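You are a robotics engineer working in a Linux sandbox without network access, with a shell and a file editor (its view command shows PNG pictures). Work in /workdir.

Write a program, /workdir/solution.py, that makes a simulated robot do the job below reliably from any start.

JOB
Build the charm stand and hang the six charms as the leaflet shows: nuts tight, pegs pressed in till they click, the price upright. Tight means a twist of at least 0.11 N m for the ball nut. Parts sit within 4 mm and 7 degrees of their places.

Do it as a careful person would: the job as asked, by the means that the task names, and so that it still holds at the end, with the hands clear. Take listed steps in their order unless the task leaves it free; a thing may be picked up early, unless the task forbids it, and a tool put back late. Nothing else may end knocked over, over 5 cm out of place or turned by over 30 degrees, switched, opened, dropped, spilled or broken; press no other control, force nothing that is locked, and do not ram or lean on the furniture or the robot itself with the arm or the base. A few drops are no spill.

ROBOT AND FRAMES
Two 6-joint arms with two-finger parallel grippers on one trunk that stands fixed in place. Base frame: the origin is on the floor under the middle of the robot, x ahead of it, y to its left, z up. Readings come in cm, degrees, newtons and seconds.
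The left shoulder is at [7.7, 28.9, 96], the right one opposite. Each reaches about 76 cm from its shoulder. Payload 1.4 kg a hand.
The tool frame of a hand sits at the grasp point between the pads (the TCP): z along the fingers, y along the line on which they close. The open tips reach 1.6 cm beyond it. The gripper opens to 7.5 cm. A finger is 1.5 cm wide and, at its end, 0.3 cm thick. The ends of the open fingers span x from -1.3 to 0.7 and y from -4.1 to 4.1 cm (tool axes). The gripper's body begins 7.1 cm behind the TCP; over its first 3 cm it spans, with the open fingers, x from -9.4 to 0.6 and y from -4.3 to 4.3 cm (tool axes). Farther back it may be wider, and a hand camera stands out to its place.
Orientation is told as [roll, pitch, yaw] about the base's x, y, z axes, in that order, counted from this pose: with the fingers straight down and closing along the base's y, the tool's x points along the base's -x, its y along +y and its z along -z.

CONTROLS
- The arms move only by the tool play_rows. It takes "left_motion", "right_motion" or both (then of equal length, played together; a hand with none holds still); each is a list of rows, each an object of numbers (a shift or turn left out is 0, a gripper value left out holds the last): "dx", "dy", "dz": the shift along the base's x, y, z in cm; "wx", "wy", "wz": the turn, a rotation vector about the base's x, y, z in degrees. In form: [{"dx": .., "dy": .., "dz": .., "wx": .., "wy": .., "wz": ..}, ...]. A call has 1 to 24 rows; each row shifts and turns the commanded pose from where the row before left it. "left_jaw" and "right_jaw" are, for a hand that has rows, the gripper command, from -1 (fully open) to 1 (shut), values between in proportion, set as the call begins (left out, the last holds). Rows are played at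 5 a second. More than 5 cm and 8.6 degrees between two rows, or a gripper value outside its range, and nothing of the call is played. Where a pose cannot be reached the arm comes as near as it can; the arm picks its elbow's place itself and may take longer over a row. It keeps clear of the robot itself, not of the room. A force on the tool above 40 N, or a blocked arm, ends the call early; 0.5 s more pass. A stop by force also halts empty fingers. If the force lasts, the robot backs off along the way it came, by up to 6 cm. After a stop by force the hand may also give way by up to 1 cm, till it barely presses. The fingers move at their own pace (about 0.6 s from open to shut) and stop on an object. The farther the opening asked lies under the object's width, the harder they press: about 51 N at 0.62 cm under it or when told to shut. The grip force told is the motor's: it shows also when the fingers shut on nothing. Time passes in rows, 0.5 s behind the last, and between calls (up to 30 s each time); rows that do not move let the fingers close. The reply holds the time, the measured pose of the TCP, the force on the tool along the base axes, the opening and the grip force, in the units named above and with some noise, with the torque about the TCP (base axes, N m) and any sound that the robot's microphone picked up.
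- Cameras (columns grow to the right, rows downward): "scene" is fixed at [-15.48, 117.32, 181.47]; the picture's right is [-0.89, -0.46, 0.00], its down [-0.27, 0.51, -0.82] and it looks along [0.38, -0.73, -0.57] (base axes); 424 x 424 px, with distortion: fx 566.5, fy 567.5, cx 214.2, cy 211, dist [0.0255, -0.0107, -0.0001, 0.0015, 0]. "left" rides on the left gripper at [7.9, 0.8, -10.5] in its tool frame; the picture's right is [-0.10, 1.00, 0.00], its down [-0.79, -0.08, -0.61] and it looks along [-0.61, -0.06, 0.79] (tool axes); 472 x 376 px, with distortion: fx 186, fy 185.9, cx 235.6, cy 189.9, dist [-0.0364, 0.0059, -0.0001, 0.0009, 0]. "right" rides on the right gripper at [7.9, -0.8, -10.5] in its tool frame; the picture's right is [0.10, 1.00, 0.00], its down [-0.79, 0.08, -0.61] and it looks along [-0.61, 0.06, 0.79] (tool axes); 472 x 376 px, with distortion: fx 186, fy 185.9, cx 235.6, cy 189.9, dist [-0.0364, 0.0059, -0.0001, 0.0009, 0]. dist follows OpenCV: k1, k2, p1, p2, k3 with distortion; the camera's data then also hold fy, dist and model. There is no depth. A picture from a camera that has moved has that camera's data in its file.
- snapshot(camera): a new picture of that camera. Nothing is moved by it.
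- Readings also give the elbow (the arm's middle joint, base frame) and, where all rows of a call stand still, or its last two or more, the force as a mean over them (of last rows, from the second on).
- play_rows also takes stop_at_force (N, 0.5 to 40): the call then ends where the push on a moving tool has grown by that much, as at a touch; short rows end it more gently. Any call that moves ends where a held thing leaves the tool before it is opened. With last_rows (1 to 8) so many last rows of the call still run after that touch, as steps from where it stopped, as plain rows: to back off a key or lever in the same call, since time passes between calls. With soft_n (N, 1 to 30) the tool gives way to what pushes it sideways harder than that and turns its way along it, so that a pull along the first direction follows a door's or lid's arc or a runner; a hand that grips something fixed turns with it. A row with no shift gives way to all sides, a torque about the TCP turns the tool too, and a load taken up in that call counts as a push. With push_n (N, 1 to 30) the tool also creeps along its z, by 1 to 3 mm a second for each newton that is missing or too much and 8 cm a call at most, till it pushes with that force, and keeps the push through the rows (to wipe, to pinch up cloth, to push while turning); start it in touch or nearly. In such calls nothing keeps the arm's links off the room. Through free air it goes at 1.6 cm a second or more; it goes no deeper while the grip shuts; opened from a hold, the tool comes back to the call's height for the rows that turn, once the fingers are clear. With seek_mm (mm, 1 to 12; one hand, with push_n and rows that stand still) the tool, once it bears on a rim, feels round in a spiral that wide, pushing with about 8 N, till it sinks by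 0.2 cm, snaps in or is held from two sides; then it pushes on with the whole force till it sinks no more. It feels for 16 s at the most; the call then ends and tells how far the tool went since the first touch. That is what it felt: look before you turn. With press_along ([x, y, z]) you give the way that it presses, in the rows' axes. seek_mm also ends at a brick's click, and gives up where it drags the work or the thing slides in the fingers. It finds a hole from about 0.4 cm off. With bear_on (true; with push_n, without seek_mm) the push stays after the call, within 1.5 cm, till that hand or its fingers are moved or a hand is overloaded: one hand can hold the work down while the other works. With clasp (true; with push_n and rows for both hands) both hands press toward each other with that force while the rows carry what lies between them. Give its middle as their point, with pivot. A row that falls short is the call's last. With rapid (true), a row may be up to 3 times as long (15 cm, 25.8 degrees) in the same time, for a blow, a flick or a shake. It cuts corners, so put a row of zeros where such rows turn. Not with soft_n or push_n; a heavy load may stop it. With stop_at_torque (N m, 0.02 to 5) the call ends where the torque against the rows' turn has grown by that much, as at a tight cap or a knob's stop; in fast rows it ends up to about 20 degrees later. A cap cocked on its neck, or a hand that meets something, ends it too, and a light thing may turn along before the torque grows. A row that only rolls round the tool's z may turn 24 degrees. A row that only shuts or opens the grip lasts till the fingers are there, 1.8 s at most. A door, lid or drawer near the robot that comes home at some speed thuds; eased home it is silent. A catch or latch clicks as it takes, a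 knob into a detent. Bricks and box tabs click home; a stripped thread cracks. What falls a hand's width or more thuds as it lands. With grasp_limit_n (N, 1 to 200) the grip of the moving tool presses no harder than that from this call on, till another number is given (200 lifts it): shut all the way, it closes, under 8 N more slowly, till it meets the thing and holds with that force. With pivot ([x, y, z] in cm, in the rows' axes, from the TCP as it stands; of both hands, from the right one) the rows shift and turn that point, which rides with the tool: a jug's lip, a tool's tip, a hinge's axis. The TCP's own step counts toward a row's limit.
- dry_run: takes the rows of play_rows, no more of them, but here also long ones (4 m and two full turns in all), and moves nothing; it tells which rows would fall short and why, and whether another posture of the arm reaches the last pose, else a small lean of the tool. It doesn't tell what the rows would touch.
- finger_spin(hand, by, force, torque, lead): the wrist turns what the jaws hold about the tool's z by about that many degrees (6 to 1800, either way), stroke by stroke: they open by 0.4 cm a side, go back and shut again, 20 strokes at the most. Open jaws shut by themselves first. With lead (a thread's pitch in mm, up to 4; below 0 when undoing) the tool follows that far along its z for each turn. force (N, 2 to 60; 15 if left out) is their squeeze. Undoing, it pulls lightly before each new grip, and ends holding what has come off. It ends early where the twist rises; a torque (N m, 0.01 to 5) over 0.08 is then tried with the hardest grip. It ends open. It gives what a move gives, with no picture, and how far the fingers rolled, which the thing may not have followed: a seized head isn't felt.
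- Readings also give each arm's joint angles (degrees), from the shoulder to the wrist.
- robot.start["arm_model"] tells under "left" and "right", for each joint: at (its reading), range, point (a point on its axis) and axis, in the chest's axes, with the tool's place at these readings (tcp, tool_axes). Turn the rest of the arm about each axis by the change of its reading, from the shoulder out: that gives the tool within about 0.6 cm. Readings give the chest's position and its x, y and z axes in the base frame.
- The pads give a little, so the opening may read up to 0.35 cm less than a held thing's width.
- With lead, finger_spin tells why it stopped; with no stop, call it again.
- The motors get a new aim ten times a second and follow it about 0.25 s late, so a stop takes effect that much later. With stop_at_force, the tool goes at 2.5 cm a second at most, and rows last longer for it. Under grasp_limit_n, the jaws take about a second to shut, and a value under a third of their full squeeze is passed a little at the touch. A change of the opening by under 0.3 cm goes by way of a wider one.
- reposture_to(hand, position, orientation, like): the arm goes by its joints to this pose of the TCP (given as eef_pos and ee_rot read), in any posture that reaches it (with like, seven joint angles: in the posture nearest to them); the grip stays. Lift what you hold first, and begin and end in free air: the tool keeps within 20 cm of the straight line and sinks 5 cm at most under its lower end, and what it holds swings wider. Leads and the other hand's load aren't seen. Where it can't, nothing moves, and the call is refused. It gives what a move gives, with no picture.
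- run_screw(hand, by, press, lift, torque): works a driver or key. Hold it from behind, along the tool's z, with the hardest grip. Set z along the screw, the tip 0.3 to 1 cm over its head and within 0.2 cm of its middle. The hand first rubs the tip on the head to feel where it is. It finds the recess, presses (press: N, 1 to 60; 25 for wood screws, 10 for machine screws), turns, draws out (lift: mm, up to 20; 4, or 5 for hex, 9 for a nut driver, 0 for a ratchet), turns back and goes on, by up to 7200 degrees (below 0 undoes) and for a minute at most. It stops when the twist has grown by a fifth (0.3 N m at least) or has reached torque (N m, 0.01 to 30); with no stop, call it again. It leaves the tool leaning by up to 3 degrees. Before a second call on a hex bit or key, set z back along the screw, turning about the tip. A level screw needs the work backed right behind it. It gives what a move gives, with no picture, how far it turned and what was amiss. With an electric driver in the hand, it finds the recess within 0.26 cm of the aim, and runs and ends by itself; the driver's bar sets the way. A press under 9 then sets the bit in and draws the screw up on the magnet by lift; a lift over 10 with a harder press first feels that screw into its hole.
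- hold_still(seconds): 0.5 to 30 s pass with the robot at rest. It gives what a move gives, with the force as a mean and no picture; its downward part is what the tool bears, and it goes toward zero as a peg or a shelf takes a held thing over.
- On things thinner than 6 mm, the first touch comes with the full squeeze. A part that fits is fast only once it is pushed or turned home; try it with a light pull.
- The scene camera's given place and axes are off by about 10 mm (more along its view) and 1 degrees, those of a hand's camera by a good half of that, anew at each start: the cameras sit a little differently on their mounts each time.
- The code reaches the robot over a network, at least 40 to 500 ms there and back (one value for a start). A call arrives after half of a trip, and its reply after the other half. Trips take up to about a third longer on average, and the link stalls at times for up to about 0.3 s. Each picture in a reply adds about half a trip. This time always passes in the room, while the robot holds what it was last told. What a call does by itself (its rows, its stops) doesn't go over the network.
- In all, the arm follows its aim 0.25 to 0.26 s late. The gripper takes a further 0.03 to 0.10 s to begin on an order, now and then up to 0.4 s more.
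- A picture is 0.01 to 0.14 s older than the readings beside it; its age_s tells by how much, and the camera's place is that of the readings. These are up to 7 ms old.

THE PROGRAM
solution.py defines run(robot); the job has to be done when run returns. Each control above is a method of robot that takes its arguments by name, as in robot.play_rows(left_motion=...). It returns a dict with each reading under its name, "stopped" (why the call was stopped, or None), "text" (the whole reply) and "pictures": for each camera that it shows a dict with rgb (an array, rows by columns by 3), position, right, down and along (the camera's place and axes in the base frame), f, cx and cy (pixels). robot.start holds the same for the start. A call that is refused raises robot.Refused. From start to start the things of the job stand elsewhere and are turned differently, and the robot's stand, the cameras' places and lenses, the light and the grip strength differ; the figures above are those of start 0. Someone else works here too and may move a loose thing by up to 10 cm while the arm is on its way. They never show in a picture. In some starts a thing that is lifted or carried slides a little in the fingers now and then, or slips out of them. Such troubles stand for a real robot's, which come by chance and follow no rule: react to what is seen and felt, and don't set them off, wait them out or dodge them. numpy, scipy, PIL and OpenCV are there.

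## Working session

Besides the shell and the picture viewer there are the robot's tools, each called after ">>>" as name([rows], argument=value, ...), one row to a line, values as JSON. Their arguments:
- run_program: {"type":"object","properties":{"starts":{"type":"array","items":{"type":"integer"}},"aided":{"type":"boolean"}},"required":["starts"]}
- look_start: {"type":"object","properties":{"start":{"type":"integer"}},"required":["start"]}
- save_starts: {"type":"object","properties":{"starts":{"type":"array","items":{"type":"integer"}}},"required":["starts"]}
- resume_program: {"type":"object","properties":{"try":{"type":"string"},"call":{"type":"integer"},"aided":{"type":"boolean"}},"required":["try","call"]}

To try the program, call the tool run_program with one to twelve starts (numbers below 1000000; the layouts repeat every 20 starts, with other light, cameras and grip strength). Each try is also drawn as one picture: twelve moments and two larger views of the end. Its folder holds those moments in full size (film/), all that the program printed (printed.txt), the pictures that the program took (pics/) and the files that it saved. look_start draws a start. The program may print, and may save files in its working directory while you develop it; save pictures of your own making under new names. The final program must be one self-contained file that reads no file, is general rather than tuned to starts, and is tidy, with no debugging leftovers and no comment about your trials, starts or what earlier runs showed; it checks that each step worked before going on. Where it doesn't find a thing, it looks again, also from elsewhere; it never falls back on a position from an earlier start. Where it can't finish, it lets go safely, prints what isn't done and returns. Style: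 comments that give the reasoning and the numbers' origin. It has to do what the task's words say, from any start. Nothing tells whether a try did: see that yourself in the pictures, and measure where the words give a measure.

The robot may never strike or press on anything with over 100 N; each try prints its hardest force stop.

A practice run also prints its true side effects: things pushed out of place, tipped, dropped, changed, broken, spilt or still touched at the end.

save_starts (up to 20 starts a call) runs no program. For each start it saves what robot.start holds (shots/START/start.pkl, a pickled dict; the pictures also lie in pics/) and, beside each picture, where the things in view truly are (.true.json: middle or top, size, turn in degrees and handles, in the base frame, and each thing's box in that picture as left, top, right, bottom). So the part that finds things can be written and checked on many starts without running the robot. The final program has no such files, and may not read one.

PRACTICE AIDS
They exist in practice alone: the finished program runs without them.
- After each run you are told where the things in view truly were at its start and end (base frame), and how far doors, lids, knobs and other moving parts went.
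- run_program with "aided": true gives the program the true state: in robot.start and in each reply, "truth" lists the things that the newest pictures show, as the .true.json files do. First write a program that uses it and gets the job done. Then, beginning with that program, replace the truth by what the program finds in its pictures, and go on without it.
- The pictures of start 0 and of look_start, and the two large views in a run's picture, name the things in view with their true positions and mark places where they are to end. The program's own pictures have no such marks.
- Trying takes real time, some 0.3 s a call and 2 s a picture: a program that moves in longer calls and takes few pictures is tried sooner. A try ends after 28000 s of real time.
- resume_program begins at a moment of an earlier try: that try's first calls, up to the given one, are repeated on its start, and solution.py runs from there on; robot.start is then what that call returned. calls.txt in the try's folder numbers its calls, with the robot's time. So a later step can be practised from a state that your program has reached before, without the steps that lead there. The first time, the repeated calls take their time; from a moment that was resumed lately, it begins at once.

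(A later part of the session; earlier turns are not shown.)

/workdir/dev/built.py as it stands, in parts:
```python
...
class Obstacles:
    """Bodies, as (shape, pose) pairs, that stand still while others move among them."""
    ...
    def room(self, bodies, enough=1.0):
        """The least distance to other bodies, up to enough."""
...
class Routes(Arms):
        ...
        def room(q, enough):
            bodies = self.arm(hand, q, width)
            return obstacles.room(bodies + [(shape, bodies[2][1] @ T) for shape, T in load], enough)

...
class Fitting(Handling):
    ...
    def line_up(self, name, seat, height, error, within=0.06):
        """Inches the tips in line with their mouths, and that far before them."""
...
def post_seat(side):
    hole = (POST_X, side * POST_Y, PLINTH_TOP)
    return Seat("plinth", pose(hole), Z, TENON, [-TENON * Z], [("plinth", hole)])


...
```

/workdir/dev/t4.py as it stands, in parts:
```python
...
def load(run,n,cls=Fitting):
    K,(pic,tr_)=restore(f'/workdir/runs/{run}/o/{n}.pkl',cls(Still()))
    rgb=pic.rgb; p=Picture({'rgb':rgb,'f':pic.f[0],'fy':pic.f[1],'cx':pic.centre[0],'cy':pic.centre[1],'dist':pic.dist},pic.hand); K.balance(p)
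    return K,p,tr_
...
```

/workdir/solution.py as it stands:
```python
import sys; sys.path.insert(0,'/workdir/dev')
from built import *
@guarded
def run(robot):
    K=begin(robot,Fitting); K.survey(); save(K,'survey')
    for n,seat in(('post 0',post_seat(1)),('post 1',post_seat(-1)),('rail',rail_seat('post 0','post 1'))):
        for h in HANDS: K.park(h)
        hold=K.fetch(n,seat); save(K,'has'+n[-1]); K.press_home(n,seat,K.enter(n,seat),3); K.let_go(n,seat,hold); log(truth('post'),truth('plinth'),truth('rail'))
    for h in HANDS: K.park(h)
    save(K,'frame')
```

```bash
cd /workdir; cat src/60_grips.py src/65_looking.py src/70_handling.py
```

```text
# ---------------------------------------------------------------- choosing grips
# The stand is near the end of the arms' reach, so a grip that lifts a part often can't fit
# it. All grips are tried at both ends, and where none does for both, the part changes hands.

Grip = namedtuple("Grip", "pose width cost")               # the tool's pose in the part's frame
Hold = namedtuple("Hold", "cost hand grip turn approach")  # a grip on the part, turned in itself
GAP = 2.0    # the fingers come and go this much wider than the part
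APPROACH = 4.0


def grips_at(point, axis, width, cost=0.0, depths=(0.0,)):
    """All grips that close along an axis, with the point that far beyond the middle of the pads."""
    for y, z, depth in itertools.product((axis, -axis), circle(axis, 36)[0], depths):
        R = np.column_stack([np.cross(y, z), y, z])
        yield Grip(pose(point - R @ [-0.35 + 0.45 * depth, 0, depth], R), width, cost + 0.5 * depth)


def spins(axis, count):
    return np.array([pose(R=rot(axis * 360 * i / count)) for i in range(count)])


# Where each kind of part may be held: point, closing axis, width, cost and depths.
GRIP_PLACES = {
    "post": [((0, 0, z), Y, 1.8, cost, (0.0, 0.8)) for z, cost in ((4, 0), (5.5, 0), (7.5, 0.2), (11.7, 0.6))],
    "rail": [((0, y, 1.6), X, 1.8, abs(y) / 8, (0.6,)) for y in (0, 3.5, -3.5)]
    + [((0, y, 1.2), Z, RAIL_HEIGHT, abs(y) / 4) for y in (0, 2, -2)],
    "nut": [((0, 0, 1.3), Y, 2.6, 0, (1.1,))],
    "price": [((0, 0, 3.6), Y, 6.0, 0.5, (0.3,)), ((0, 0, 3.8), X, 0.5, 0, (0.6,))]
    + [((0, y, 3.4), X, 0.5, 0.5, (0.6,)) for y in (2, -2)],
    "header": [((0, y, 3.3), X, 1.0, abs(y) / 5, (0.4,)) for y in (0, 4.6, -4.6)]
    + [((0, y, HEADER_HEIGHT / 2), Z, HEADER_HEIGHT, abs(y) / 5, (0.6,)) for y in (0, 2, -2)],
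    "peg": [((-1.3, 0, 0), Y, 0.88, 0, (0.9,)), ((-4.3, 0, 0), Y, 1.4, 1, (0.9,))],
    "charm": [((0, 0, 0), Y, 2 * RING, 0, (0.6,)), ((0, 0, -3.5), X, 0.8, 1, (0.6,))],
}
# The turns that leave a part looking the same.
SYMMETRY = {"post": spins(Z, 4), "rail": spins(Z, 1), "nut": spins(Z, 24), "price": spins(Z, 1),
            "header": spins(Z, 1), "peg": spins(X, 24), "charm": spins(Z, 2)}


class Grips(Routes):
    """Finds the grips that reach, and the chain of them from where a part is to where it goes."""

    def __init__(self, robot):
        super().__init__(robot)
        self.known_grips = {}

    def grips(self, name):
        """The grips in which nothing but the pads touches the part."""
        shape = self[name].shape
        if shape not in self.known_grips:
            part = Obstacles([(shape, np.eye(4))])
            self.known_grips[shape] = [
                grip for place in GRIP_PLACES[kind_of(name)] for grip in grips_at(*place)
                if part.room(self.gripper("left", grip.pose, grip.width + 0.5)) > 0.12
                and part.room(self.gripper("left", grip.pose, 0)[:1]) > 0.7]
        return self.known_grips[shape]

    def holds(self, name, place, out, grips=None, hands=HANDS, dislike=None):
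        """The ways to hold a part at a place and all along the shift out, the cheapest first."""
        grips = grips or self.grips(name)
        turns = SYMMETRY[kind_of(name)]
        others = self.obstacles(HANDS, [self[name]])
        part = Obstacles([(self[name].shape, place)])
        poses = (place @ turns)[None] @ np.array([grip.pose for grip in grips])[:, None]
        corners = np.vstack([apply(T, shape.corners) for shape, T in self.gripper("left", np.eye(4), 3)])
        above = (poses[..., 2, :3] @ corners.T).min(-1) + poses[..., 2, 3] > TABLE
        found = []
        for hand in hands:
            spare = np.minimum(leeway(self.aim_at(hand, poses)), leeway(self.aim_at(hand, pose(out) @ poses)))
            costs = np.maximum(1 - spare / 25, 0) ** 2 * 3 + (dislike(hand, poses) if dislike else 0)
            costs[(spare < 5) | ~above] = np.inf
            for grip, row, cost in zip(grips, poses, costs):
                for i in np.argsort(cost)[:min(np.isfinite(cost).sum(), 4)]:
                    room, approach = self.way_in(hand, row[i], grip.width, out, others, part)
                    if room > 0.2:
                        found.append(Hold(cost[i] + grip.cost + 4 * (1 - room) ** 2, hand, grip, turns[i], approach))
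                        break
        return sorted(found, key=lambda hold: hold.cost)

    def way_in(self, hand, T, width, out, others, part):
        """The room that the open hand has at T, and the best shift by which to come and go."""
        opening = min(width + GAP, OPEN)
        room = others.room(self.arm(hand, self.aim_at(hand, T), opening))
        if room > 0.2:
            room = min(room, others.room(self.gripper(hand, shifted(T, out), width)))
        if room > 0.2:
            for approach in (-T[:3, 2], unit(unit(out) - T[:3, 2]), unit(out)):
                approach = APPROACH * unit(approach - (approach @ T[:3, 1]) * T[:3, 1])
                steps = [self.gripper(hand, shifted(T, share * approach), opening) for share in (0.4, 1)]
                if norm(approach) > 1 and leeway(self.aim_at(hand, shifted(T, approach))) > 3 and all(
                        others.room(step) > room - 0.1 and part.room(step) > 0.4 for step in steps):
                    return room, approach
        return 0, None

    def meeting(self, name, giver, given, taken):
        """Where in the air the other hand can take the part over with the grip taken, or None."""
        taker = OTHER[giver]

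        def there_and_back(hand, grip):
            return [self.gripper(hand, grip.pose @ pose(-back * Z), min(grip.width + GAP, OPEN)) for back in (0, 1.5, APPROACH)]

        for hand, still, other in ((giver, given, taken), (taker, taken, given)):
            holding = Obstacles(self.gripper(hand, still.pose, still.width))
            part = Obstacles([(self[name].shape, np.eye(4))])
            if any(holding.room(step) < 0.6 or part.room(step) < 0.4 for step in there_and_back(OTHER[hand], other)):
                return None
        places = np.tile(np.eye(4), (2500, 1, 1))
        places[:, :3, :3] = Rotation.random(len(places), random_state=self.random).as_matrix()
        places[:, :3, 3] = self.random.uniform([34, -12, 86], [52, 12, 108], (len(places), 3))
        places = places @ pose(-given.pose[:3, 3])
        postures = [self.aim_at(hand, places @ grip.pose @ pose(-back * Z))
                    for back in (0, APPROACH) for hand, grip in ((giver, given), (taker, taken))]
        spare = np.min([leeway(q) for q in postures], 0)
        others = self.obstacles(HANDS, [self[name]])
        for i in np.argsort(-spare)[:min((spare > 8).sum(), 12)]:
            arms = self.arm(giver, postures[0][i], given.width), self.arm(taker, postures[1][i], OPEN)
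            if others.room([*arms[0], *arms[1], (self[name].shape, places[i])], 3) > 2.5 and all(
                    Obstacles(a[:2]).room(b, 3) > 2.5 for a, b in (arms, arms[::-1])):
                return places[i]
        return None

    def passes(self, name, starts, ends, most=3000):
        """The cheapest start, and a grip and place at which the other hand takes over for one of the ends."""
        pairs = sorted(((a, b) for a in starts for b in ends if a.hand != b.hand), key=lambda p: p[0].cost + p[1].cost)
        turns = SYMMETRY[kind_of(name)]
        for start, end in pairs[:most]:
            for turn in turns[::math.ceil(len(turns) / 4)]:
                taken = end.grip._replace(pose=turn @ end.grip.pose)
                place = self.meeting(name, start.hand, start.grip, taken)
                if place is not None:
                    return start, taken, place
        return None

    def chain_of(self, name, starts, ends):
        """The hold to begin with, and the first handover after it, if one is needed."""
        direct = [(a.cost + b.cost, a) for a in starts for b in ends if a.hand == b.hand and a.grip is b.grip]
        if direct:
            return min(direct, key=lambda pair: pair[0])[1], None, None
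        found = self.passes(name, starts, ends)
        if found:
            return found
        # There and back again, by way of any grip from which an end can be taken.
        for i in self.random.permutation(len(self.grips(name)))[:120]:
            for hand in {OTHER[end.hand] for end in ends[:6]}:
                middle = [Hold(0, hand, self.grips(name)[i], None, None)]
                found = self.passes(name, starts, middle, 4)
                if found and self.passes(name, middle, ends, 4):
                    return found
        raise Failed("no way to hold it")
# ---------------------------------------------------------------- looking round

# Where the hands look from, as TCP, heading and lean: first from over the table's near
# edge, then to the sides and down behind the racks.
VIEWS = [("left", (30, 22, 104), -10, 25), ("right", (30, -22, 104), 5, 25),
         ("right", (32, -33, 104), -25, 18), ("left", (37, 30, 102), 5, 14),
         ("right", (36, -14, 100), 5, 16), ("left", (52, 24, 103), -5, 30), ("left", (36, 8, 102), -35, 16),
         ("right", (48, -28, 102), 0, 25), ("left", (60, 30, 100), -15, 35)]


class Looking(Grips):
    """Finds the kit and keeps up with it."""

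    def __init__(self, robot):
        super().__init__(robot)
        self.seated = set()

    def look(self, hand, wanted=()):
        """Takes a picture, searches it for the wanted things and corrects the estimate by it."""
        pic = self.picture(hand)
        if hand not in self.seated and self.width[hand] > 7 and self.seat(pic):
            self.seated.add(hand)
        loose = [self[name] for name in LOOSE if name in self.things]
        if loose and self.uncertainty(loose[0], self.eyes[hand])[3:].max() > 2:
            self.aim(pic, list(self.things.values()))
        for name in wanted:
            self.discover(pic, name)
        # Pictures from nearly the same place share their errors, so some doubt has to come back.
        for thing in self.things.values():
            self.cov[thing.rows, thing.rows] += self.surprise(thing) * 0.03 ** 2
        dump(self, pic)  #D
        self.fit(pic, list(self.things.values()))
        show(self, pic)  #D
        return pic

    def park(self, hand, view=None):
        _, place, yaw, lean = view or VIEWS[HANDS.index(hand)]
        self.travel(hand, tool(place, yaw, lean))

    def doubt_after(self, hand, T, thing, other, points):
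        """How unsure the thing's points would be against other after a look with the tool at T."""
        joints, pic = self.joints[hand], self.pictures[hand]
        things = [t for t in self.things.values() if t.under(self.root(thing)) or t.under(self.root(other))]
        joints.read(self.aim_at(hand, T))
        marks = self.marks(pic, things)
        cov = self.cov.copy()
        cov[self.tools[hand].rows, self.tools[hand].rows] += np.diag(SLACK ** 2)
        if len(marks):
            _, _, depth, _, J = self.linearise(pic, things, marks)
            owner = marks[:, 12].astype(int)
            weight = 1 / ((0.3 ** 2 + (0.02 * pic.f[0] / depth) ** 2) * (1 + np.bincount(owner)[owner] / 30))
            cov = np.linalg.solve(np.eye(len(cov)) + cov @ (J.T * weight) @ J, cov)
        joints.read(self.q[hand])
        J = np.vstack([(carry(pose(-np.asarray(point))) @ self.relative(other, thing))[:3] for point in points])
        return math.sqrt(np.trace(J @ cov @ J.T) / len(points))

    def watch(self, hand, thing, other, points):
        """Takes a hand to where its camera tells most about the thing's points against other."""
        spots = apply(thing.pose, points)
        poses = []
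        for yaw, lean, distance, aside, below in self.random.uniform([-80, 0, 14, -0.7, 0.1], [80, 75, 40, 0.7, 0.7], (900, 5)):
            # The gripper fills the other half of the picture.
            eye = tool((0, 0, 0), yaw, lean) @ self.mounts[hand]
            eye[:3, 3] = spots.mean(0) - distance * eye[:3, :3] @ unit([aside, -below, 1])
            poses.append(eye @ inv(self.mounts[hand]))
        poses = np.array(poses)
        postures = self.aim_at(hand, poses)
        obstacles = self.obstacles([hand])
        free = (T for T, q in zip(poses, postures) if leeway(q) > 6 and obstacles.room(self.arm(hand, q, OPEN), 4) > 3.5)
        ranked = sorted(itertools.islice(free, 40), key=lambda T: self.doubt_after(hand, T, thing, other, points))
        for T in ranked[:3]:
            try:
                return self.travel(hand, T, OPEN)
            except NoWay:
                pass

    def survey(self):
        """Looks from one place after another until each loose thing has been found and seen again."""
        proof = dict.fromkeys(LOOSE, 0)
        self.glide({hand: [self.aim_at(hand, tool(*view))] for hand, *view in VIEWS[:2]})
        for i, view in enumerate(VIEWS * 2):
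            if i > 1:
                self.park(view[0], view)
            pic = self.look(view[0], [name for name in LOOSE if name not in self.things])
            for name in [name for name in LOOSE if name in self.things and self[name].seen > 8]:
                proof[name] += 1 if self[name].agreement > 0.5 else -1 if self[name].agreement < 0.25 else 0
                if proof[name] < 1 and self[name].agreement < 0.25:
                    self.forget(name)
                    proof[name] = 0
            if "charm rack" in self.things:
                self.sort_charms(pic)
            if i > 2 and min(proof.values()) > 1:
                break
        log("survey", i, proof)  #D
        missing = [name for name in LOOSE if name not in self.things]
        if missing:
            raise Failed("not found: " + ", ".join(missing))
        # The leaflet leans back from 6 cm or more behind the plinth's middle.
        self.fixed.append((bare_box((0, -17, 0), (3, 17, 25)), self["plinth"].pose @ pose(6.5 * X, rot(15 * Y))))
# ---------------------------------------------------------------- taking and passing parts

LIFT = 3.5 * Z  # frees every part from its rack


class Handling(Looking):
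    """Picks parts up and passes them from hand to hand."""

    def holder(self, name):
        return next((hand for hand in HANDS if self[name].parent is self.tools[hand]), None)

    def jostle(self, thing, by):
        """Allows for a thing's having been pushed, with all that it stands on."""
        if self.root(thing).name in LOOSE:
            self.doubt(self.root(thing), ON_TABLE * by)

    def settle(self, hand, T, within, tries=3, point=(0, 0, 0)):
        """Goes to T, and again while the tool's point comes to rest too far off."""
        for _ in range(tries):
            self.move(hand, T)
            if norm(apply(self.tools[hand].pose, point) - apply(T, point)) < within:
                return

    def clasp(self, name, hand, grip):
        """Shuts the fingers on a part, which then rides on this hand."""
        self.jaws(hand, 0)
        log("  clasp", name, hand, self.width[hand], "of", grip.width)  #D
        if not grip.width - 0.5 < self.width[hand] < grip.width + 0.5 or self.width[hand] < 0.12:
            return False
        self.jostle(self[name], 0.2)
        # The pads have squared the part and brought it to their middle.
        G = inv(self[name].pose) @ self.tools[hand].pose
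        axis = grip.pose[:3, 1]
        G = turned(G, np.degrees(np.cross(G[:3, 1], axis)), G[:3, 3])
        G = shifted(G, axis * (axis @ (grip.pose[:3, 3] - G[:3, 3])))
        self.put(name, self.tools[hand], inv(G), np.zeros(6))
        self.loosen(name, 1)
        return True

    def loosen(self, name, by):
        """Allows for a held part's having slid or swivelled between the pads."""
        thing = self[name]
        A = carry(inv(thing.local)) * IN_FINGERS * by
        self.cov[thing.rows, thing.rows] += A @ A.T

    def reach_in(self, name, hand, grip, approach):
        """Brings the open hand round a part, by way of a look from the shift approach."""
        def target():
            return self[name].pose @ grip.pose

        self.travel(hand, shifted(target(), approach), grip.width + GAP)
        self.look(hand)
        self.move(hand, shifted(target(), 0.5 * approach))
        self.look(hand)
        self.settle(hand, target(), 0.3)
        log("  at grip", (inv(target()) @ self.tools[hand].pose)[:3, 3], rotvec(inv(target()) @ self.tools[hand].pose))  #D

    def pick(self, name, hold):
        hand, grip = hold.hand, hold.grip._replace(pose=hold.turn @ hold.grip.pose)
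        self.reach_in(name, hand, grip, hold.approach)
        if not self.clasp(name, hand, grip):
            raise Failed("missed it")
        self.move(hand, shifted(self.tools[hand].pose, LIFT))
        self.look(hand)

    def hand_over(self, name, grip, place):
        giver = self.holder(name)
        taker = OTHER[giver]
        self.travel(giver, place @ inv(self[name].local))
        self.reach_in(name, taker, grip, -APPROACH * (place @ grip.pose)[:3, 2])
        if not self.clasp(name, taker, grip):
            raise Failed("missed it")
        self.jaws(giver, self.width[giver] + GAP)
        self.move(giver, self.tools[giver].pose @ pose(-APPROACH * Z))
        self.look(taker)
        self.park(giver)
```

```bash
cd /workdir; cat src/75_fitting.py; cat dev/devlog.py; cat dev/build.py; ls dev
```

```text
# ---------------------------------------------------------------- putting parts in

# Where a part goes: on which thing, its pose there, the way out and how deep it goes in.
# Each of its leading points, the tips, has a mouth: a point on some thing.
Seat = namedtuple("Seat", "base local out depth tips mouths")
HOVER = 0.5
CATCH = 0.08  # about how far off its middle a chamfered hole still takes a part


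class Fitting(Handling):
    """Brings a part to its seat and feels it in."""

    def goal(self, seat):
        return self[seat.base].pose @ seat.local

    def outward(self, seat):
        return self[seat.base].pose[:3, :3] @ seat.out

    def offsets(self, name, seat):
        """From each mouth to its tip."""
        return apply(self[name].pose, seat.tips) - [apply(self[thing].pose, point) for thing, point in seat.mouths]

    def heights(self, name, seat):
        return self.offsets(name, seat) @ self.outward(seat)

    def tool_for(self, name, seat, height, aside=0):
        """The tool's pose that has the tips that far before their mouths."""
        goal = self.goal(seat)
        mouths = [apply(self[thing].pose, point) for thing, point in seat.mouths]
        shift = np.mean(mouths - apply(goal, seat.tips), axis=0) + height * self.outward(seat) + aside
        return shifted(goal, shift) @ inv(self[name].local)

    def fetch(self, name, seat, lift=0.0):
        """Gets the part into a hand that can fit it, and returns that hold."""
        goal, out = shifted(self.goal(seat), lift * self.outward(seat)), (seat.depth + 1.5 - lift) * self.outward(seat)
        ends = self.holds(name, goal, out)
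        for _ in range(4):
            hand = self.holder(name)
            if hand:
                grip = Grip(inv(self[name].local), self.width[hand], 0)
                fitting = self.holds(name, goal, out, [grip], [hand])
                if fitting:
                    self.relabel(name, inv(fitting[0].turn))
                    return fitting[0]
                starts = [Hold(0, hand, grip, np.eye(4), None)]
            else:
                starts = self.holds(name, self[name].pose, LIFT)
            start, taken, place = self.chain_of(name, starts, ends)
            log("PLAN", name, start.hand, start.grip.pose[:3, 3], start.grip.pose[:3, 2], taken and taken.pose[:3, 3])  #D
            if not hand:
                self.pick(name, start)
            else:
                self.hand_over(name, taken, place)
        raise Failed("no grip for its place")

    def relabel(self, name, turn):
        """Counts a symmetric part as turned in itself."""
        thing, A = self[name], carry(inv(turn))
        thing.local = thing.local @ turn
        self.cov[thing.rows] = A @ self.cov[thing.rows]
        self.cov[:, thing.rows] = self.cov[:, thing.rows] @ A.T

    def tip_motions(self, name, seat):
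        """How each tip moves with each joint."""
        hand = self.holder(name)
        _, points, axes = chain(hand, self.q[hand] + self.joints[hand].offset)
        return [np.radians(np.cross(axes, tip - points)).T for tip in apply(self[name].pose, seat.tips)]

    def landing(self, name, seat, error):
        """Where the tips will meet their mouths, and how that changes with each joint.

        From above they come by the shoulder alone, which is the smoothest joint."""
        out, motions, places = self.outward(seat), [], []
        for J, offset in zip(self.tip_motions(name, seat), self.offsets(name, seat) - error):
            way = J[:, 1] if out[2] > 0.7 else out
            project = np.eye(3) - np.outer(way, out) / (way @ out)
            motions.append(project @ J)
            places.append(project @ offset)
        return np.vstack(motions), np.array(places)

    def line_up(self, name, seat, height, error, within=0.06):
        """Inches the tips in line with their mouths, and that far before them."""
        hand, out = self.holder(name), self.outward(seat)
        for attempt in range(10):
            J, places = self.landing(name, seat, error)
            high = (self.offsets(name, seat) - error) @ out - height
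            log("    line", places.ravel(), high)  #D
            if np.linalg.norm(places, axis=1).max() < within * (1 + attempt / 8) and abs(high.mean()) < 0.3:
                return
            # The height matters less, and a degree of tilt as much as 0.3 mm.
            J = np.vstack([J, 0.3 * out @ self.tip_motions(name, seat), 0.03 * jacobian(hand, self.q[hand])[3:]])
            wrong = np.hstack([places.ravel(), 0.3 * high, 0.03 * rotvec(self[name].pose @ inv(self.goal(seat)))])
            self.inch(hand, surest_step(J, wrong))

    def dip(self, name, seat, by):
        """Lowers the part by the shoulder, with the other joints braced against the touch."""
        hand, J = self.holder(name), np.mean(self.tip_motions(name, seat), axis=0)
        self.inch(hand, np.eye(6)[1] * by / -J[2, 1], -0.5 * np.tanh(J[2] / 0.1))

    def glance(self):
        for hand in HANDS:
            self.look(hand)

    def guesses(self, name, seat, count=500):
        """Errors that the estimate of the tips may have, most of all along the sight of the hand that holds them."""
        thing, eye = self[name], self.eyes[self.holder(name)]
        J = np.vstack([thing.pose[:3, :3] @ (carry(pose(-np.asarray(tip))) @ self.relative(self[base], thing))[:3]
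                       for tip, (base, _) in zip(seat.tips, seat.mouths)])
        errors = self.random.multivariate_normal(np.zeros(len(J)), 0.5 * J @ self.cov @ J.T, count).reshape(count, -1, 3)
        sight = unit(apply(thing.pose, seat.tips).mean(0) - eye.pose[:3, 3])
        return errors + self.random.normal(size=(count, 1, 1)) * 0.14 * sight + self.random.normal(size=(count, 1, 3)) * 0.05

    def enter(self, name, seat):
        """Lowers the part at its opening until it sinks in, and returns the error of the estimate.

        Each miss rules out the errors with which it would have gone in, and tells the rim's height."""
        hand, out = self.holder(name), self.outward(seat)

        def apart(a, b):
            return np.linalg.norm(np.cross(a - b, out), axis=-1).max(-1)

        self.travel(hand, self.tool_for(name, seat, 1.8))
        self.look(hand)
        self.watch(OTHER[hand], self[name], self[seat.base], seat.tips)
        self.look(OTHER[hand])
        self.move(hand, self.tool_for(name, seat, HOVER + 0.1))
        self.glance()
        errors = self.guesses(name, seat)
        odds, near = np.ones(len(errors)), np.exp(-0.5 * (apart(errors[:, None], errors) / CATCH) ** 2)
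        for attempt in range(20):
            best = near[(near @ odds).argmax()] * odds
            error = np.tensordot(best / best.sum(), errors, 1)
            self.line_up(name, seat, HOVER, error)
            log("  lined", self.offsets(name, seat).ravel(), self.uncertainty(self[name], self[seat.base], seat.tips[0])[:3], truth(name.split()[0])[:2])  #D
            landing = self.landing(name, seat, error)[1] + error
            self.dip(name, seat, ((self.offsets(name, seat) - error) @ out).max() + 0.5)
            log("  dipped", self.offsets(name, seat).ravel())  #D
            self.jostle(self[seat.base], 0.05)
            self.loosen(name, 0.2)
            self.glance()
            offsets = self.offsets(name, seat)
            log("PECK", attempt, error.ravel(), offsets.ravel(), truth(name.split()[0])[:2])  #D
            if ((offsets - error) @ out).max() < -0.3:
                return error.mean(0)
            sunk = (offsets - error) @ out < -0.3
            caught = np.exp(-0.5 * (np.linalg.norm(np.cross(landing - errors, out), axis=-1) / CATCH) ** 2)
            odds *= np.where(sunk, caught + 0.05, 1 - 0.8 * caught).prod(1)
            odds *= np.exp(-0.5 * (((offsets - errors) @ out)[:, ~sunk].min(1) / (0.06 * (1 + attempt))) ** 2) + 0.01
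            self.dip(name, seat, -HOVER)
        raise Failed("it doesn't go in")

    def press_home(self, name, seat, error, force):
        hand, out = self.holder(name), self.outward(seat)
        self.move(hand, self.tool_for(name, seat, -seat.depth, error), pace=0.5, free=False)
        log("  lowered", self.offsets(name, seat).ravel(), truth(name.split()[0])[:2])  #D
        self.push({hand: (-force * out, apply(self[name].pose, seat.tips).mean(0))})
        log("  pressed", self.offsets(name, seat).ravel(), truth(name.split()[0])[:2])  #D
        self.ease(hand)

    def let_go(self, name, seat, hold):
        hand = hold.hand
        self.jaws(hand, self.width[hand] + GAP)
        self.jostle(self[seat.base], 0.15)
        self.put(name, self[seat.base], seat.local, [0.05, 0.05, 0.1, 0.7, 0.7, 0.7])
        self.move(hand, shifted(self.tools[hand].pose, hold.approach))
        self.look(hand)


def post_seat(side):
    hole = (POST_X, side * POST_Y, PLINTH_TOP)
    return Seat("plinth", pose(hole), Z, TENON, [-TENON * Z], [("plinth", hole)])


def rail_seat(left, right):
    return Seat("plinth", pose((POST_X, 0, PLINTH_TOP + POST)), Z, STUD, [POST_Y * Y, -POST_Y * Y],
                [(post, (POST + STUD) * Z) for post in (left, right)])


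def nut_seat(side, post):
    return Seat("rail", pose((0, side * POST_Y, RAIL_HEIGHT)), Z, STUD - RAIL_HEIGHT, [0 * Z], [(post, (POST + STUD) * Z)])


def peg_seat(i):
    hole = (-0.9, peg_y(i), PEG_Z)
    return Seat("rail", pose(hole), -X, PIN, [PIN * X], [("rail", hole)])
import os; os.environ['OPENBLAS_NUM_THREADS']='1'
import numpy as np
np.set_printoptions(precision=2,suppress=True,linewidth=200)
class L: f=None; clock=0.0; calls=0; truth=None; quiet=False
def log(*a):
    if L.quiet: return
    a=[round(x,2) if isinstance(x,(float,np.floating)) else x for x in a]
    if L.f: print(f'[{L.calls}|{L.clock:.0f}]',*a,file=L.f,flush=True)
    else: print(*a)
import cv2,pickle,time
L.n=0
def show(K,pic,sc=2):
    if L.quiet: return
    L.n+=1
    log('LOOK',L.n,pic.hand,' '.join(f'{t.name.replace(" ","")}:{t.agreement:.2f}/{t.seen}' for t in K.things.values() if t.seen>5 and (t.agreement<0.6 or t.under(K.tools['left']) or t.under(K.tools['right']))))
    if not L.f: return
    im=cv2.resize((pic.rgb[:,:,::-1]*255).astype(np.uint8),None,fx=sc,fy=sc,interpolation=cv2.INTER_CUBIC)
    th=list(K.things.values())+K.fingers['left']+K.fingers['right']; m=K.marks(pic,th)
    if len(m):
        uv,n,*_=K.linearise(pic,th,m); o,w,v=pic.match(m,uv,n,np.ones(len(m)))
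        for u,k,ww,vv in zip(uv,m[:,11],w,v): cv2.circle(im,tuple(np.int32((u+.5)*sc*16-8)),9,(0,255,0) if ww>.2 else (0,0,255) if vv and k==0 else (255,128,0),-1,cv2.LINE_AA,4)
    os.makedirs('o',exist_ok=True); cv2.imwrite(f'o/{L.n}.jpg',im[::-1,::-1],[cv2.IMWRITE_JPEG_QUALITY,88])
class Spy:
    """Counts and logs the robot's calls."""
    def __init__(s,robot): s.r=robot; s.start=robot.start; s.Refused=robot.Refused; s.last=robot.start; L.truth=robot.start.get('truth')
    def __getattr__(s,name):
        def call(**k):
            try: r=getattr(s.r,name)(**k)
            except s.Refused as e: log('REFUSED',name,str(e)[:200]); raise
            L.calls+=1; L.clock=r.get('clock',L.clock); L.truth=r.get('truth') or L.truth
            if 'clock' in r: s.last=r
            extra=[l for l in r['text'].split('\n') if l and not l.startswith(('clock','left','right','chest'))]
            if extra and name!='snapshot': log('  !!',name,' | '.join(extra)[:400])
            return r
        return call
import copy,traceback,sys
def shapes_of(K): return {**K.shapes,'F0':K.fingers['left'][0].shape,'F1':K.fingers['left'][1].shape,'F2':K.fingers['right'][0].shape,'F3':K.fingers['right'][1].shape,'palm':K.tools['left'].shape,'fore':K.forearm,'wrist':K.wrist}
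def light(p):
    p=copy.copy(p); p.maps={}; p.tint=p.rgb=None; return p
def write(K,extra,f):
    ids={id(v):k for k,v in shapes_of(K).items()}; C=copy.copy(K); C.robot=None; C.known_grips={}; C.pictures={h:light(p) for h,p in K.pictures.items()}
    class P(pickle.Pickler):
        def persistent_id(s,o): return ids.get(id(o))
    P(open(f,'wb')).dump((C,extra))
def restore(f,fresh):
    S=shapes_of(fresh)
    class U(pickle.Unpickler):
        def persistent_load(s,k): return S[k]
    K,extra=U(open(f,'rb')).load(); K.__class__=type(fresh)
    for k,v in fresh.__dict__.items(): K.__dict__.setdefault(k,v)
    K.shapes=fresh.shapes
    if K.motors is fresh.motors: K.motors=dict(K.q)
    return K,extra
class Still:
    class Refused(Exception): pass
    def __init__(s,st=0): s.start=pickle.load(open(f'/workdir/shots/{st}/start.pkl','rb'))
    def reposture_to(s,**k): raise s.Refused()
def dump(K,pic):
    if L.f:
        os.makedirs('o',exist_ok=True); p=copy.copy(pic); p.maps={}; p.tint=None; p.rgb=(pic.rgb*255+.5).astype(np.uint8); write(K,(p,L.truth),f'o/{L.n+1}.pkl')
def save(K,tag): write(K,(L.calls,L.n),f'ck_{tag}.pkl'); log('CHECKPOINT',tag,'call',L.calls)
def begin(robot,cls,ck=None):
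    L.f=open('log.txt','w'); L.t=open('trace.txt','w')
    if not ck: return cls(Spy(robot))
    K,(L.calls,L.n)=restore('/workdir/runs/'+ck+'.pkl',cls(Still())); K.robot=Spy(robot); return K
def trace(K,hand,aim,n):
    if L.f:
        import built; A=built.chain(hand,aim)[0]; B=built.chain(hand,K.q[hand])[0]
        print(f'[{L.calls}|{L.clock:.0f}]',hand,n,'aim',A[:3,3],'miss',B[:3,3]-A[:3,3],'dq',K.q[hand]-aim,'q',K.q[hand].round(),'w',K.width[hand],file=L.t,flush=True)
def truth(name): return [(*t['centre'],t['yaw'],t['tilt']) for t in L.truth or [] if name in t['name']]
def guarded(f):
    def run(robot):
        try: f(robot)
        except Exception: log('CRASH',traceback.format_exc()[-900:])
    return run
import glob,sys,re
src='\n\n'.join(open(f).read().strip('\n')+'\n' for f in sorted(glob.glob('/workdir/src/*.py')))
open('/workdir/dev/built.py','w').write('from devlog import *\n'+src)
if 'final' in sys.argv:
    open('/workdir/solution.py','w').write(''.join(l for l in src.splitlines(True) if not l.rstrip().endswith('#D')))
__pycache__
arm0.py
build.py
built.py
bundle.pkl
bundle.py
devlog.py
fake.py
fr.py
geo.py
k0.py
meas.py
mont.py
off.py
ov.py
t1.py
t2.py
t3.py
t4.py
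t5.py
t6.py
zoom.py
```

```bash
cd /workdir; tail -30 runs/016_start7/log.txt | cut -c1-260; tail -8 runs/016_start7/trace.txt; ls runs/016_start7 runs/016_start7/film; cat dev/fake.py dev/t2.py dev/t4.py dev/ov.py dev/zoom.py
```

```text
[58|76] [(63.7, 10.7, 82.9, -98.0, 0), (62.7, 21.1, 83.5, -82.0, 0)] [(59.4, -3.0, 74.9, -99.0, 0)] [(35.7, -9.3, 75.2, -83.0, 90)]
[60|85] PLAN post 1 left [ 0.06  0.   11.36] [-0.98  0.   -0.17] None
[62|90] LOOK 21 left 
[64|92] LOOK 22 left 
[65|94]   at grip [ 0.03 -0.01  0.09] [ 0.19 -0.02  0.12]
[66|96]   clasp post 1 left 1.7 of 1.8
[68|97] LOOK 23 left post1:0.99/118
[68|97] CHECKPOINT has1 call 68
[70|103] LOOK 24 left post1:1.00/121
[72|108] LOOK 25 right post1:0.91/68 butterfly:0.44/9 house:0.57/14
[74|109] LOOK 26 left post1:1.00/115
[75|109] LOOK 27 right post1:0.88/64
[75|109]     line [0.   0.16 0.  ] [-0.36]
[76|112]   !! play_rows stops so far: 1 | stopped in row 2 (left hand): the arm was blocked; the commanded pose is now the measured one
[77|113]   !! reposture_to stops so far: 1
[77|113] CRASH eat,K.enter(n,seat),3); K.let_go(n,seat,hold); log(truth('post'),truth('plinth'),truth('rail'))
                                                                   ~~~~~~~^^^^^^^^
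  File "/workdir/dev/built.py", line 1811, in enter
    self.line_up(name, seat, HOVER, error)
    ~~~~~~~~~~~~^^^^^^^^^^^^^^^^^^^^^^^^^^
  File "/workdir/dev/built.py", line 1771, in line_up
    self.inch(hand, surest_step(J, wrong))
    ~~~~~~~~~^^^^^^^^^^^^^^^^^^^^^^^^^^^^^
  File "/workdir/dev/built.py", line 1190, in inch
    self.play({hand: [edge + side * np.maximum(side * (self.command[hand] - edge), 0) + step]}, 1)
    ~~~~~~~~~^^^^^^^^^^^^^^^^^^^^^^^^^^^^^^^^^^^^^^^^^^^^^^^^^^^^^^^^^^^^^^^^^^^^^^^^^^^^^^^^^^^^^
  File "/workdir/dev/built.py", line 1122, in play
    raise Failed(reply["stopped"])
built.Failed: stopped in row 2 (left hand): the arm was blocked; the commanded pose is now the measured one

[60|85] right 17 aim [ 29.34 -23.15 103.59] miss [-0.03 -0.28 -0.01] dq [-0.58 -0.39  0.33 -0.12 -0.01 -0.22] q [ 17. -16. 106.  68.  96.  14.] w 7.49
[61|90] left 17 aim [58.77 20.35 93.52] miss [-0.06 -0.05 -0.36] dq [ 0.04  0.26  0.03  0.27 -0.12  0.05] q [ 18.  29. 124. -58. 116.   3.] w 3.81
[63|92] left 3 aim [60.15 20.54 91.99] miss [ 0.01 -0.07  0.04] dq [ 0.04 -0.07 -0.06  0.16 -0.12 -0.07] q [ 17.  34. 121. -60. 115.   3.] w 3.81
[65|94] left 3 aim [61.43 20.68 90.54] miss [ 0.08  0.01 -0.04] dq [-0.1   0.16 -0.14 -0.06 -0.3  -0.15] q [ 16.  38. 118. -61. 115.   3.] w 3.81
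[67|97] left 4 aim [61.49 20.72 93.98] miss [ 0.03 -0.04 -0.01] dq [ 0.    0.1  -0.04 -0.14 -0.09  0.08] q [ 16.  32. 117. -55. 114.   3.] w 1.7
[69|103] left 17 aim [ 58.2  -18.4   93.11] miss [-0.13 -0.32  0.  ] dq [ 0.25  0.5  -1.08  0.68  0.06  0.16] q [ 52.  69.  47. -17. 133.   8.] w 1.7
[71|108] right 12 aim [ 56.66 -32.03  95.35] miss [-0.13 -0.18 -0.27] dq [-0.27 -0.19  0.89 -0.42 -0.22 -0.14] q [-3. 44. 50. 63. 88. -3.] w 7.49
[73|109] left 2 aim [ 57.98 -18.32  92.08] miss [-0.03 -0.1  -0.21] dq [ 0.1   0.46 -0.47  0.04  0.08 -0.3 ] q [ 52.  69.  50. -22. 133.   7.] w 1.7
runs/016_start7:
calls.txt
ck_has0.pkl
ck_has1.pkl
ck_survey.pkl
film
film.png
log.txt
o
pics
printed.txt
solution.py
trace.txt

runs/016_start7/film:
00_0s.png
01_15s.png
02_20s.png
03_32s.png
04_47s.png
05_53s.png
06_63s.png
07_69s.png
08_85s.png
09_95s.png
10_103s.png
11_113s.png
"""An offline stand-in with true poses, for the planner."""
import sys; sys.path.insert(0,'/workdir/dev')
import subprocess; subprocess.run([sys.executable,'/workdir/dev/build.py'])
from built import *
import pickle,json,time
exec(open('/workdir/dev/off.py').read().split("np.set_printoptions(precision=2,suppress=True,linewidth=170)")[1])
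class FakeRobot:
    class Refused(Exception): pass
    def __init__(s,st): s.start=pickle.load(open(f'/workdir/shots/{st}/start.pkl','rb'))
    def reposture_to(s,**k): raise s.Refused()
def world(cls,st):
    K=cls(FakeRobot(st)); t=tr(st); TP=truth_poses(t)
    for n,T in TP.items():
        K.put(n,None,T,np.zeros(6))
        for part,p in RACKS.get(n,{}).items(): K.put(part,K[n],pose(p),np.zeros(6))
    for n in CHARMS:
        c=[x for x in t if x['name']==n+' charm'][0]['centre']; p=apply(inv(K['charm rack'].pose),c); K.put(n,K['charm rack'],pose([p[0],p[1],RING_HEIGHT[n]]),np.zeros(6))
    return K
def describe(T):
    z=T[:3,2]; yaw=math.degrees(math.atan2(z[1],z[0])); lean=math.degrees(math.acos(-z[2])); r=rotvec(inv(tool([0,0,0],yaw,lean))@T)[2]
    return f'y{yaw:.0f} l{lean:.0f} r{r:.0f}'
from fake import *
for st in map(int,sys.argv[1:]):
    K=world(Grips,st); P=K['plinth']; 
    if st==5: P.local=P.local@pose(R=rot([0,0,180]))
    if abs(heading(P.pose))>90: print('flip')
    ps=sorted(['post 0','post 1'],key=lambda n:-K[n].pose[1,3])
    jobs=[('post 0','plinth',(POST_X,POST_Y,1.8),3.5*Z),('post 1','plinth',(POST_X,-POST_Y,1.8),3.5*Z),('rail','plinth',(POST_X,0,14.3),4.5*Z),
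      ('nut 0','rail',(0,POST_Y,2.4),2.5*Z),('nut 1','rail',(0,-POST_Y,2.4),2.5*Z),('price','plinth',(SLOT_X,0,.7),3*Z)]
    jobs+=[(f'peg {i}','rail',(-.9,peg_y(i),PEG_Z),-3*X) for i in range(6)]
    jobs+=[(n,'rail',(-2.7,peg_y(i),PEG_Z-.3),-5*X) for i,n in enumerate(CHARMS)]+[('header','rail',(0,0,2.4),3*Z)]
    for n,par,p,out in jobs:
        t=time.time(); goal=K[par].pose@pose(p); out=K[par].pose[:3,:3]@out
        if os.environ.get('ONLY') and not n.startswith(tuple(os.environ['ONLY'].split(','))): K.put(n,K[par],pose(p),np.zeros(6)); continue
        if n=='header': goal=goal@pose(.9*Z)
        A=K.holds(n,K[n].pose,3.5*Z); B=K.holds(n,goal,out)
        s=f'{st} {n:10s} picks L{sum(h.hand=="left" for h in A):3d} R{sum(h.hand=="right" for h in A):3d} places L{sum(h.hand=="left" for h in B):3d} R{sum(h.hand=="right" for h in B):3d} {time.time()-t:.1f}s '
        try:
            a,taken,place=K.chain_of(n,A,B); s+=f'{a.hand} c{a.cost:.1f} w{a.grip.width} {describe(K[n].pose@a.turn@a.grip.pose)}'
            if taken is None: b=[b for b in B if b.hand==a.hand and b.grip is a.grip][0]; s+=f' -> c{b.cost:.1f} {describe(goal@b.turn@b.grip.pose)}'
            else: s+=f' at {a.grip.pose[:3,3].round(1)} HAND w{taken.width} {taken.pose[:3,3].round(1)} {describe(goal@taken.pose)} '+('DOUBLE' if not any(b.hand!=a.hand for b in B) else '')
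        except Failed as e: s+='FAILED'
        print(s,f'{time.time()-t:.1f}s')
        K.put(n,K[par],pose(p),np.zeros(6))
from fake import *
L.quiet=True
def load(run,n,cls=Fitting):
    K,(pic,tr_)=restore(f'/workdir/runs/{run}/o/{n}.pkl',cls(Still()))
    rgb=pic.rgb; p=Picture({'rgb':rgb,'f':pic.f[0],'fy':pic.f[1],'cx':pic.centre[0],'cy':pic.centre[1],'dist':pic.dist},pic.hand); K.balance(p)
    return K,p,tr_
if __name__=='__main__':
    run=sys.argv[1]; ns=list(map(int,sys.argv[2:]))
    K0,p0,_=load(run,ns[0]); h=p0.hand
    for n in ns:
        K,p,t=load(run,n)
        A=copy.deepcopy(K0); A.read(h,K.q[h],K.width[h]); A.cov*=0.0; A.cov+=1e-8*np.eye(len(A.cov))
        A.surprise=lambda th:np.zeros((6,6))
        A.doubt(A.joints[h],[.5,.5,.5,2,2,2])
        for th in A.things.values():
            if th.under(A.tools[h]): A.doubt(th,[.2,.2,.2,2,2,2])
        o=A.joints[h].offset.copy(); A.fit(p,list(A.things.values())); A.fit(p,list(A.things.values()))
        print(n,'doff',A.joints[h].offset-o,'cmd-read',K.command[h]-K.q[h],'q',K.q[h].round(),'agree',round(A['plinth'].agreement,2),[x['centre'] for x in t if 'plinth' in x['name']])
"""ov.py run cols scale n[:x0,y0,x1,y1] ... -> v/a.png"""
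import sys,cv2,numpy as np,glob
run,cols,sc=sys.argv[1],int(sys.argv[2]),float(sys.argv[3]); ims=[]; crop=None
for a in sys.argv[4:]:
    n,*c=a.split(':'); r=run
    if '/' in n: r,n=n.split('/')
    im=cv2.imread(f'/workdir/runs/{r}/o/{n}.jpg')
    if c: crop=list(map(int,c[0].split(','))) if c[0] else None
    if crop: im=im[crop[1]:crop[3],crop[0]:crop[2]]
    im=cv2.resize(im,None,fx=sc,fy=sc,interpolation=cv2.INTER_AREA if sc<1 else cv2.INTER_CUBIC); cv2.putText(im,n,(4,16),0,.55,(0,255,255),2); ims.append(im)
H=max(i.shape[0] for i in ims); W=max(i.shape[1] for i in ims); ims=[np.pad(i,((0,H-i.shape[0]),(0,W-i.shape[1]),(0,0))) for i in ims]
ims+=[0*ims[0]]*(-len(ims)%cols); cv2.imwrite('/workdir/v/a.png',np.vstack([np.hstack(ims[i:i+cols]) for i in range(0,len(ims),cols)]))
"""zoom.py thing x,y,z half scale run/n ... -> v/a.png : raw and overlaid crops round a point of a thing"""
from t4 import *
name,pt,half,sc=sys.argv[1],np.array(eval(sys.argv[2]),float),int(sys.argv[3]),int(sys.argv[4]); top=[];bot=[]
for a in sys.argv[5:]:
    if '/' in a: run,a=a.split('/')
    K,p,t=load(run,int(a)); th=list(K.things.values()); K.fit(p,th)
    c=p.project(apply(inv(K.eyes[p.hand].pose)@K[name].pose,pt)).round()
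    A=np.array([[-sc,0,(c[0]+half)*sc],[0,-sc,(c[1]+half)*sc]],float)
    im=cv2.warpAffine((p.rgb[:,:,::-1]**.7*255).astype(np.uint8),A,(2*half*sc,)*2,flags=cv2.INTER_CUBIC); raw=im.copy(); cv2.putText(raw,a,(4,16),0,.55,(0,255,255),2)
    th+=K.fingers['left']+K.fingers['right']; m=K.marks(p,th); uv,n,*_=K.linearise(p,th,m); o,w,v=p.match(m,uv,n,np.ones(len(m)))
    for u,k,ww,vv in zip(uv,m[:,11],w,v): cv2.circle(im,tuple(np.int32((A@[*u,1])*16)),24,(0,255,0) if ww>.2 else (0,0,255) if vv and k==0 else (255,128,0),-1,cv2.LINE_AA,4)
    top.append(raw); bot.append(im)
cv2.imwrite('/workdir/v/a.png',np.vstack([np.hstack(top),np.hstack(bot)]))
```

```bash
cd /workdir; python3 dev/ov.py 016_start7 2 0.7 24 25 26 27; tail -4 runs/016_start7/calls.txt | cut -c1-600
```

```text
74 109.5 s snapshot
75 109.8 s snapshot
76 111.7 s play_rows
77 112.6 s reposture_to
```

View /workdir/v/a.png

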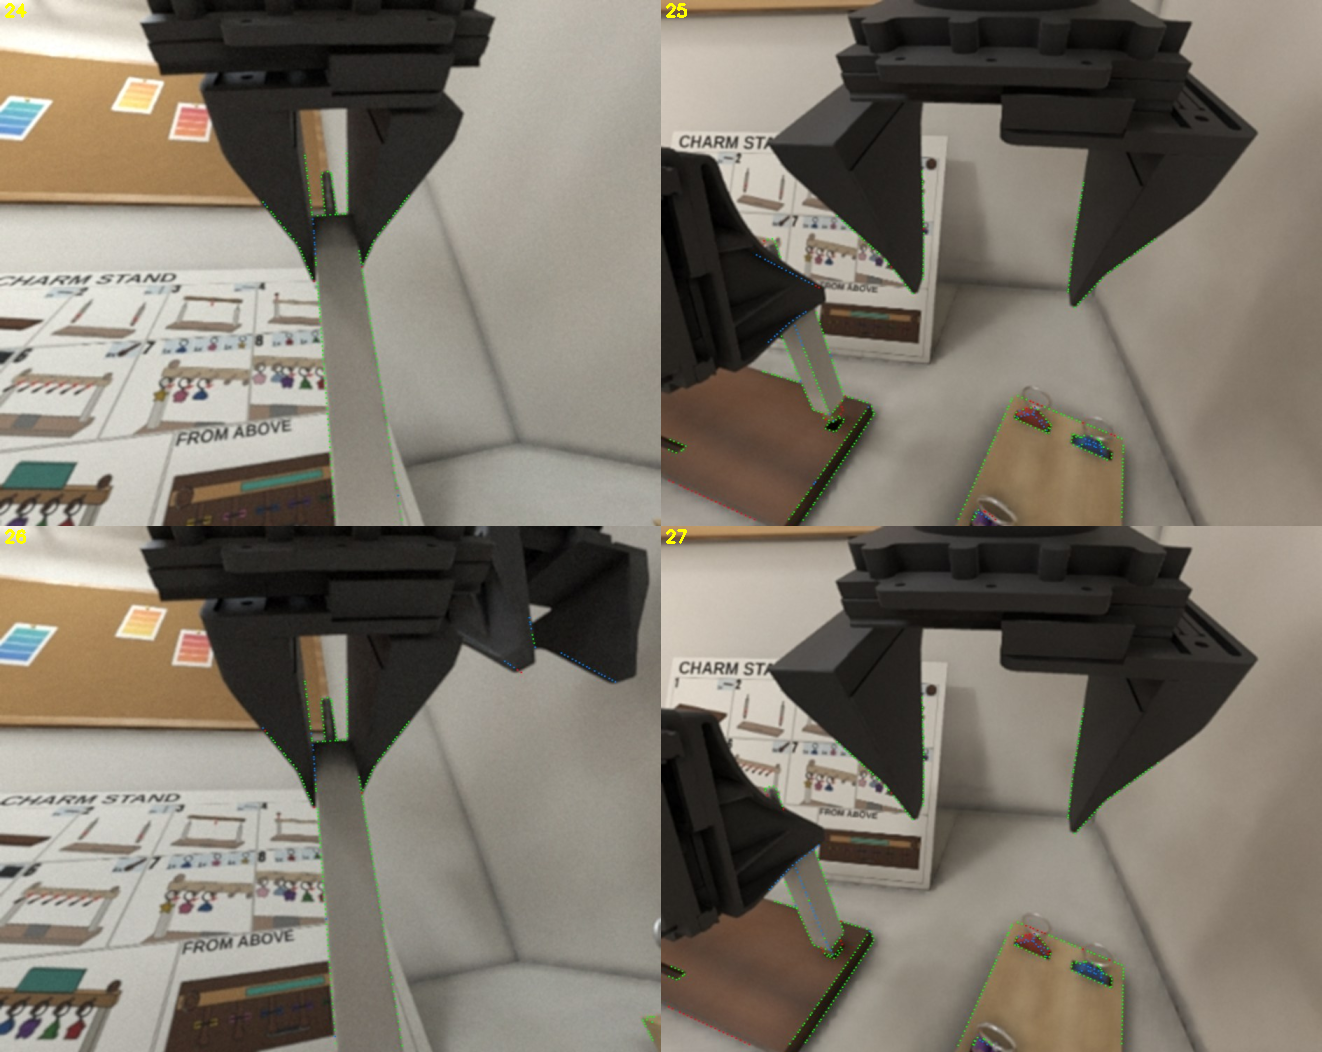

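View /workdir/runs/016_start7/film/11_113s.png

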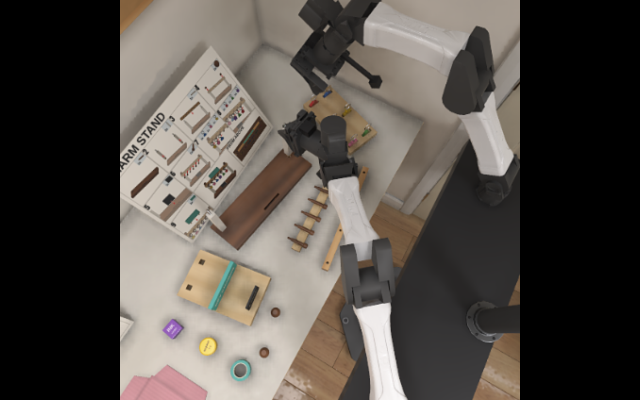

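```bash
cd /workdir/dev; cat > t7.py <<'E'
from t4 import *
K,p,t=load('016_start7',27); K.fit(p,list(K.things.values())); L.quiet=False
class R:
    class Refused(Exception): pass
    def play_rows(s,**k): print(k); raise SystemExit
K.robot=R()
print(K.q['left'],K.command['left'],K.motors['left'],K.lag['left'])
print(Obstacles(K.arm('left',K.q['left'],1.7)).room(K.arm('right',K.q['right'],7.5),10))
K.line_up('post 1',post_seat(-1),HOVER,np.zeros((1,3)))
E
python3 t7.py; cat ../runs/016_start7/printed.txt | tail; grep -n "blocked" ../runs/*/log.txt | cut -c1-200
```

```text
[ 51.88  69.32  49.82 -21.75 133.23   7.34] [ 51.75  66.47  51.2  -23.37 133.93   6.84] [ 51.82  69.11  49.86 -21.81 133.32   7.3 ] [[-0.03 -0.26 -0.03 -0.15 -0.11 -0.09]
 [-0.04 -0.    0.   -0.03  0.04  0.03]]
4.898208392349632
    line [0.02 0.15 0.  ] [-0.37]
{'left_motion': [{'dx': -0.007553811547523992, 'dy': -0.5792185476050271, 'dz': 1.203672081098432, 'wx': -2.353000445728739, 'wy': -0.2307020054202882, 'wz': -0.7153667947947447}, {'dx': 0.0}]}
../runs/010_start7/log.txt:78:RAW bear 121.2 stopped in row 10 (right hand): the arm was blocked (hand on something outside); the commanded pose is now the measured one [64.82, -8.72, 75.89] [11.5, -5
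../runs/011_start3/log.txt:3:stopped in row 20 (right hand): the arm was blocked (forearm on something outside); the commanded pose is now the measured one
../runs/013_start14/log.txt:18:[18|32]   !! play_rows the right forearm leant on something, up to 28 N | stops so far: 1 | stopped in row 16 (right hand): the arm was blocked (hand on something outsid
../runs/013_start14/log.txt:34:built.Failed: stopped in row 16 (right hand): the arm was blocked (hand on something outside); the commanded pose is now the measured one
../runs/016_start7/log.txt:79:[76|112]   !! play_rows stops so far: 1 | stopped in row 2 (left hand): the arm was blocked; the commanded pose is now the measured one
../runs/016_start7/log.txt:94:built.Failed: stopped in row 2 (left hand): the arm was blocked; the commanded pose is now the measured one
```

```bash
cd /workdir; grep -h "PLAN" runs/016_start*/log.txt | cut -c1-160; cat > solution.py <<'E'
def run(robot):
    row={'dx': -0.0075, 'dy': -0.579, 'dz': 1.2037, 'wx': -2.353, 'wy': -0.2307, 'wz': -0.715}
    print(robot.dry_run(left_motion=[row])['text'][:600])
    r=robot.play_rows(left_motion=[row,{'dx':0.0}]); print(r['text'])
E
```

```text
[11|18] PLAN post 0 left [-0.17  0.    7.2 ] [ 0.87  0.   -0.5 ] None
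[39|63] PLAN post 1 left [-0.79  0.   11.85] [ 0.98  0.   -0.17] [ 0.75 -0.    5.78]
[47|76] PLAN post 1 left [-0.89  0.01 11.65] [ 0.99 -0.   -0.17] [ 0.75 -0.    5.78]
[89|149] PLAN rail left [ 0.   -3.42  2.2 ] [ 0. -0. -1.] [-0.12 -0.33  1.2 ]
[97|161] PLAN rail left [ 0.01 -3.44  2.14] [-0.   -0.01 -1.  ] [-0.12 -0.33  1.2 ]
[11|19] PLAN post 0 left [-0.17  0.    7.2 ] [ 0.87  0.   -0.5 ] None
[39|63] PLAN post 1 left [-0.79  0.   11.85] [ 0.98  0.   -0.17] [ 0.75 -0.    5.78]
[47|77] PLAN post 1 left [-0.78  0.   11.67] [ 0.99  0.   -0.16] [ 0.75 -0.    5.78]
[96|152] PLAN rail right [0.   3.42 2.2 ] [ 0. -0. -1.] [0.   0.35 1.2 ]
[104|164] PLAN rail right [-0.01  3.21  1.89] [-0.    0.02 -1.  ] [0.   0.35 1.2 ]
[11|20] PLAN post 0 left [-0.17  0.    7.2 ] [ 0.87  0.   -0.5 ] None
[60|85] PLAN post 1 left [ 0.06  0.   11.36] [-0.98  0.   -0.17] None
```

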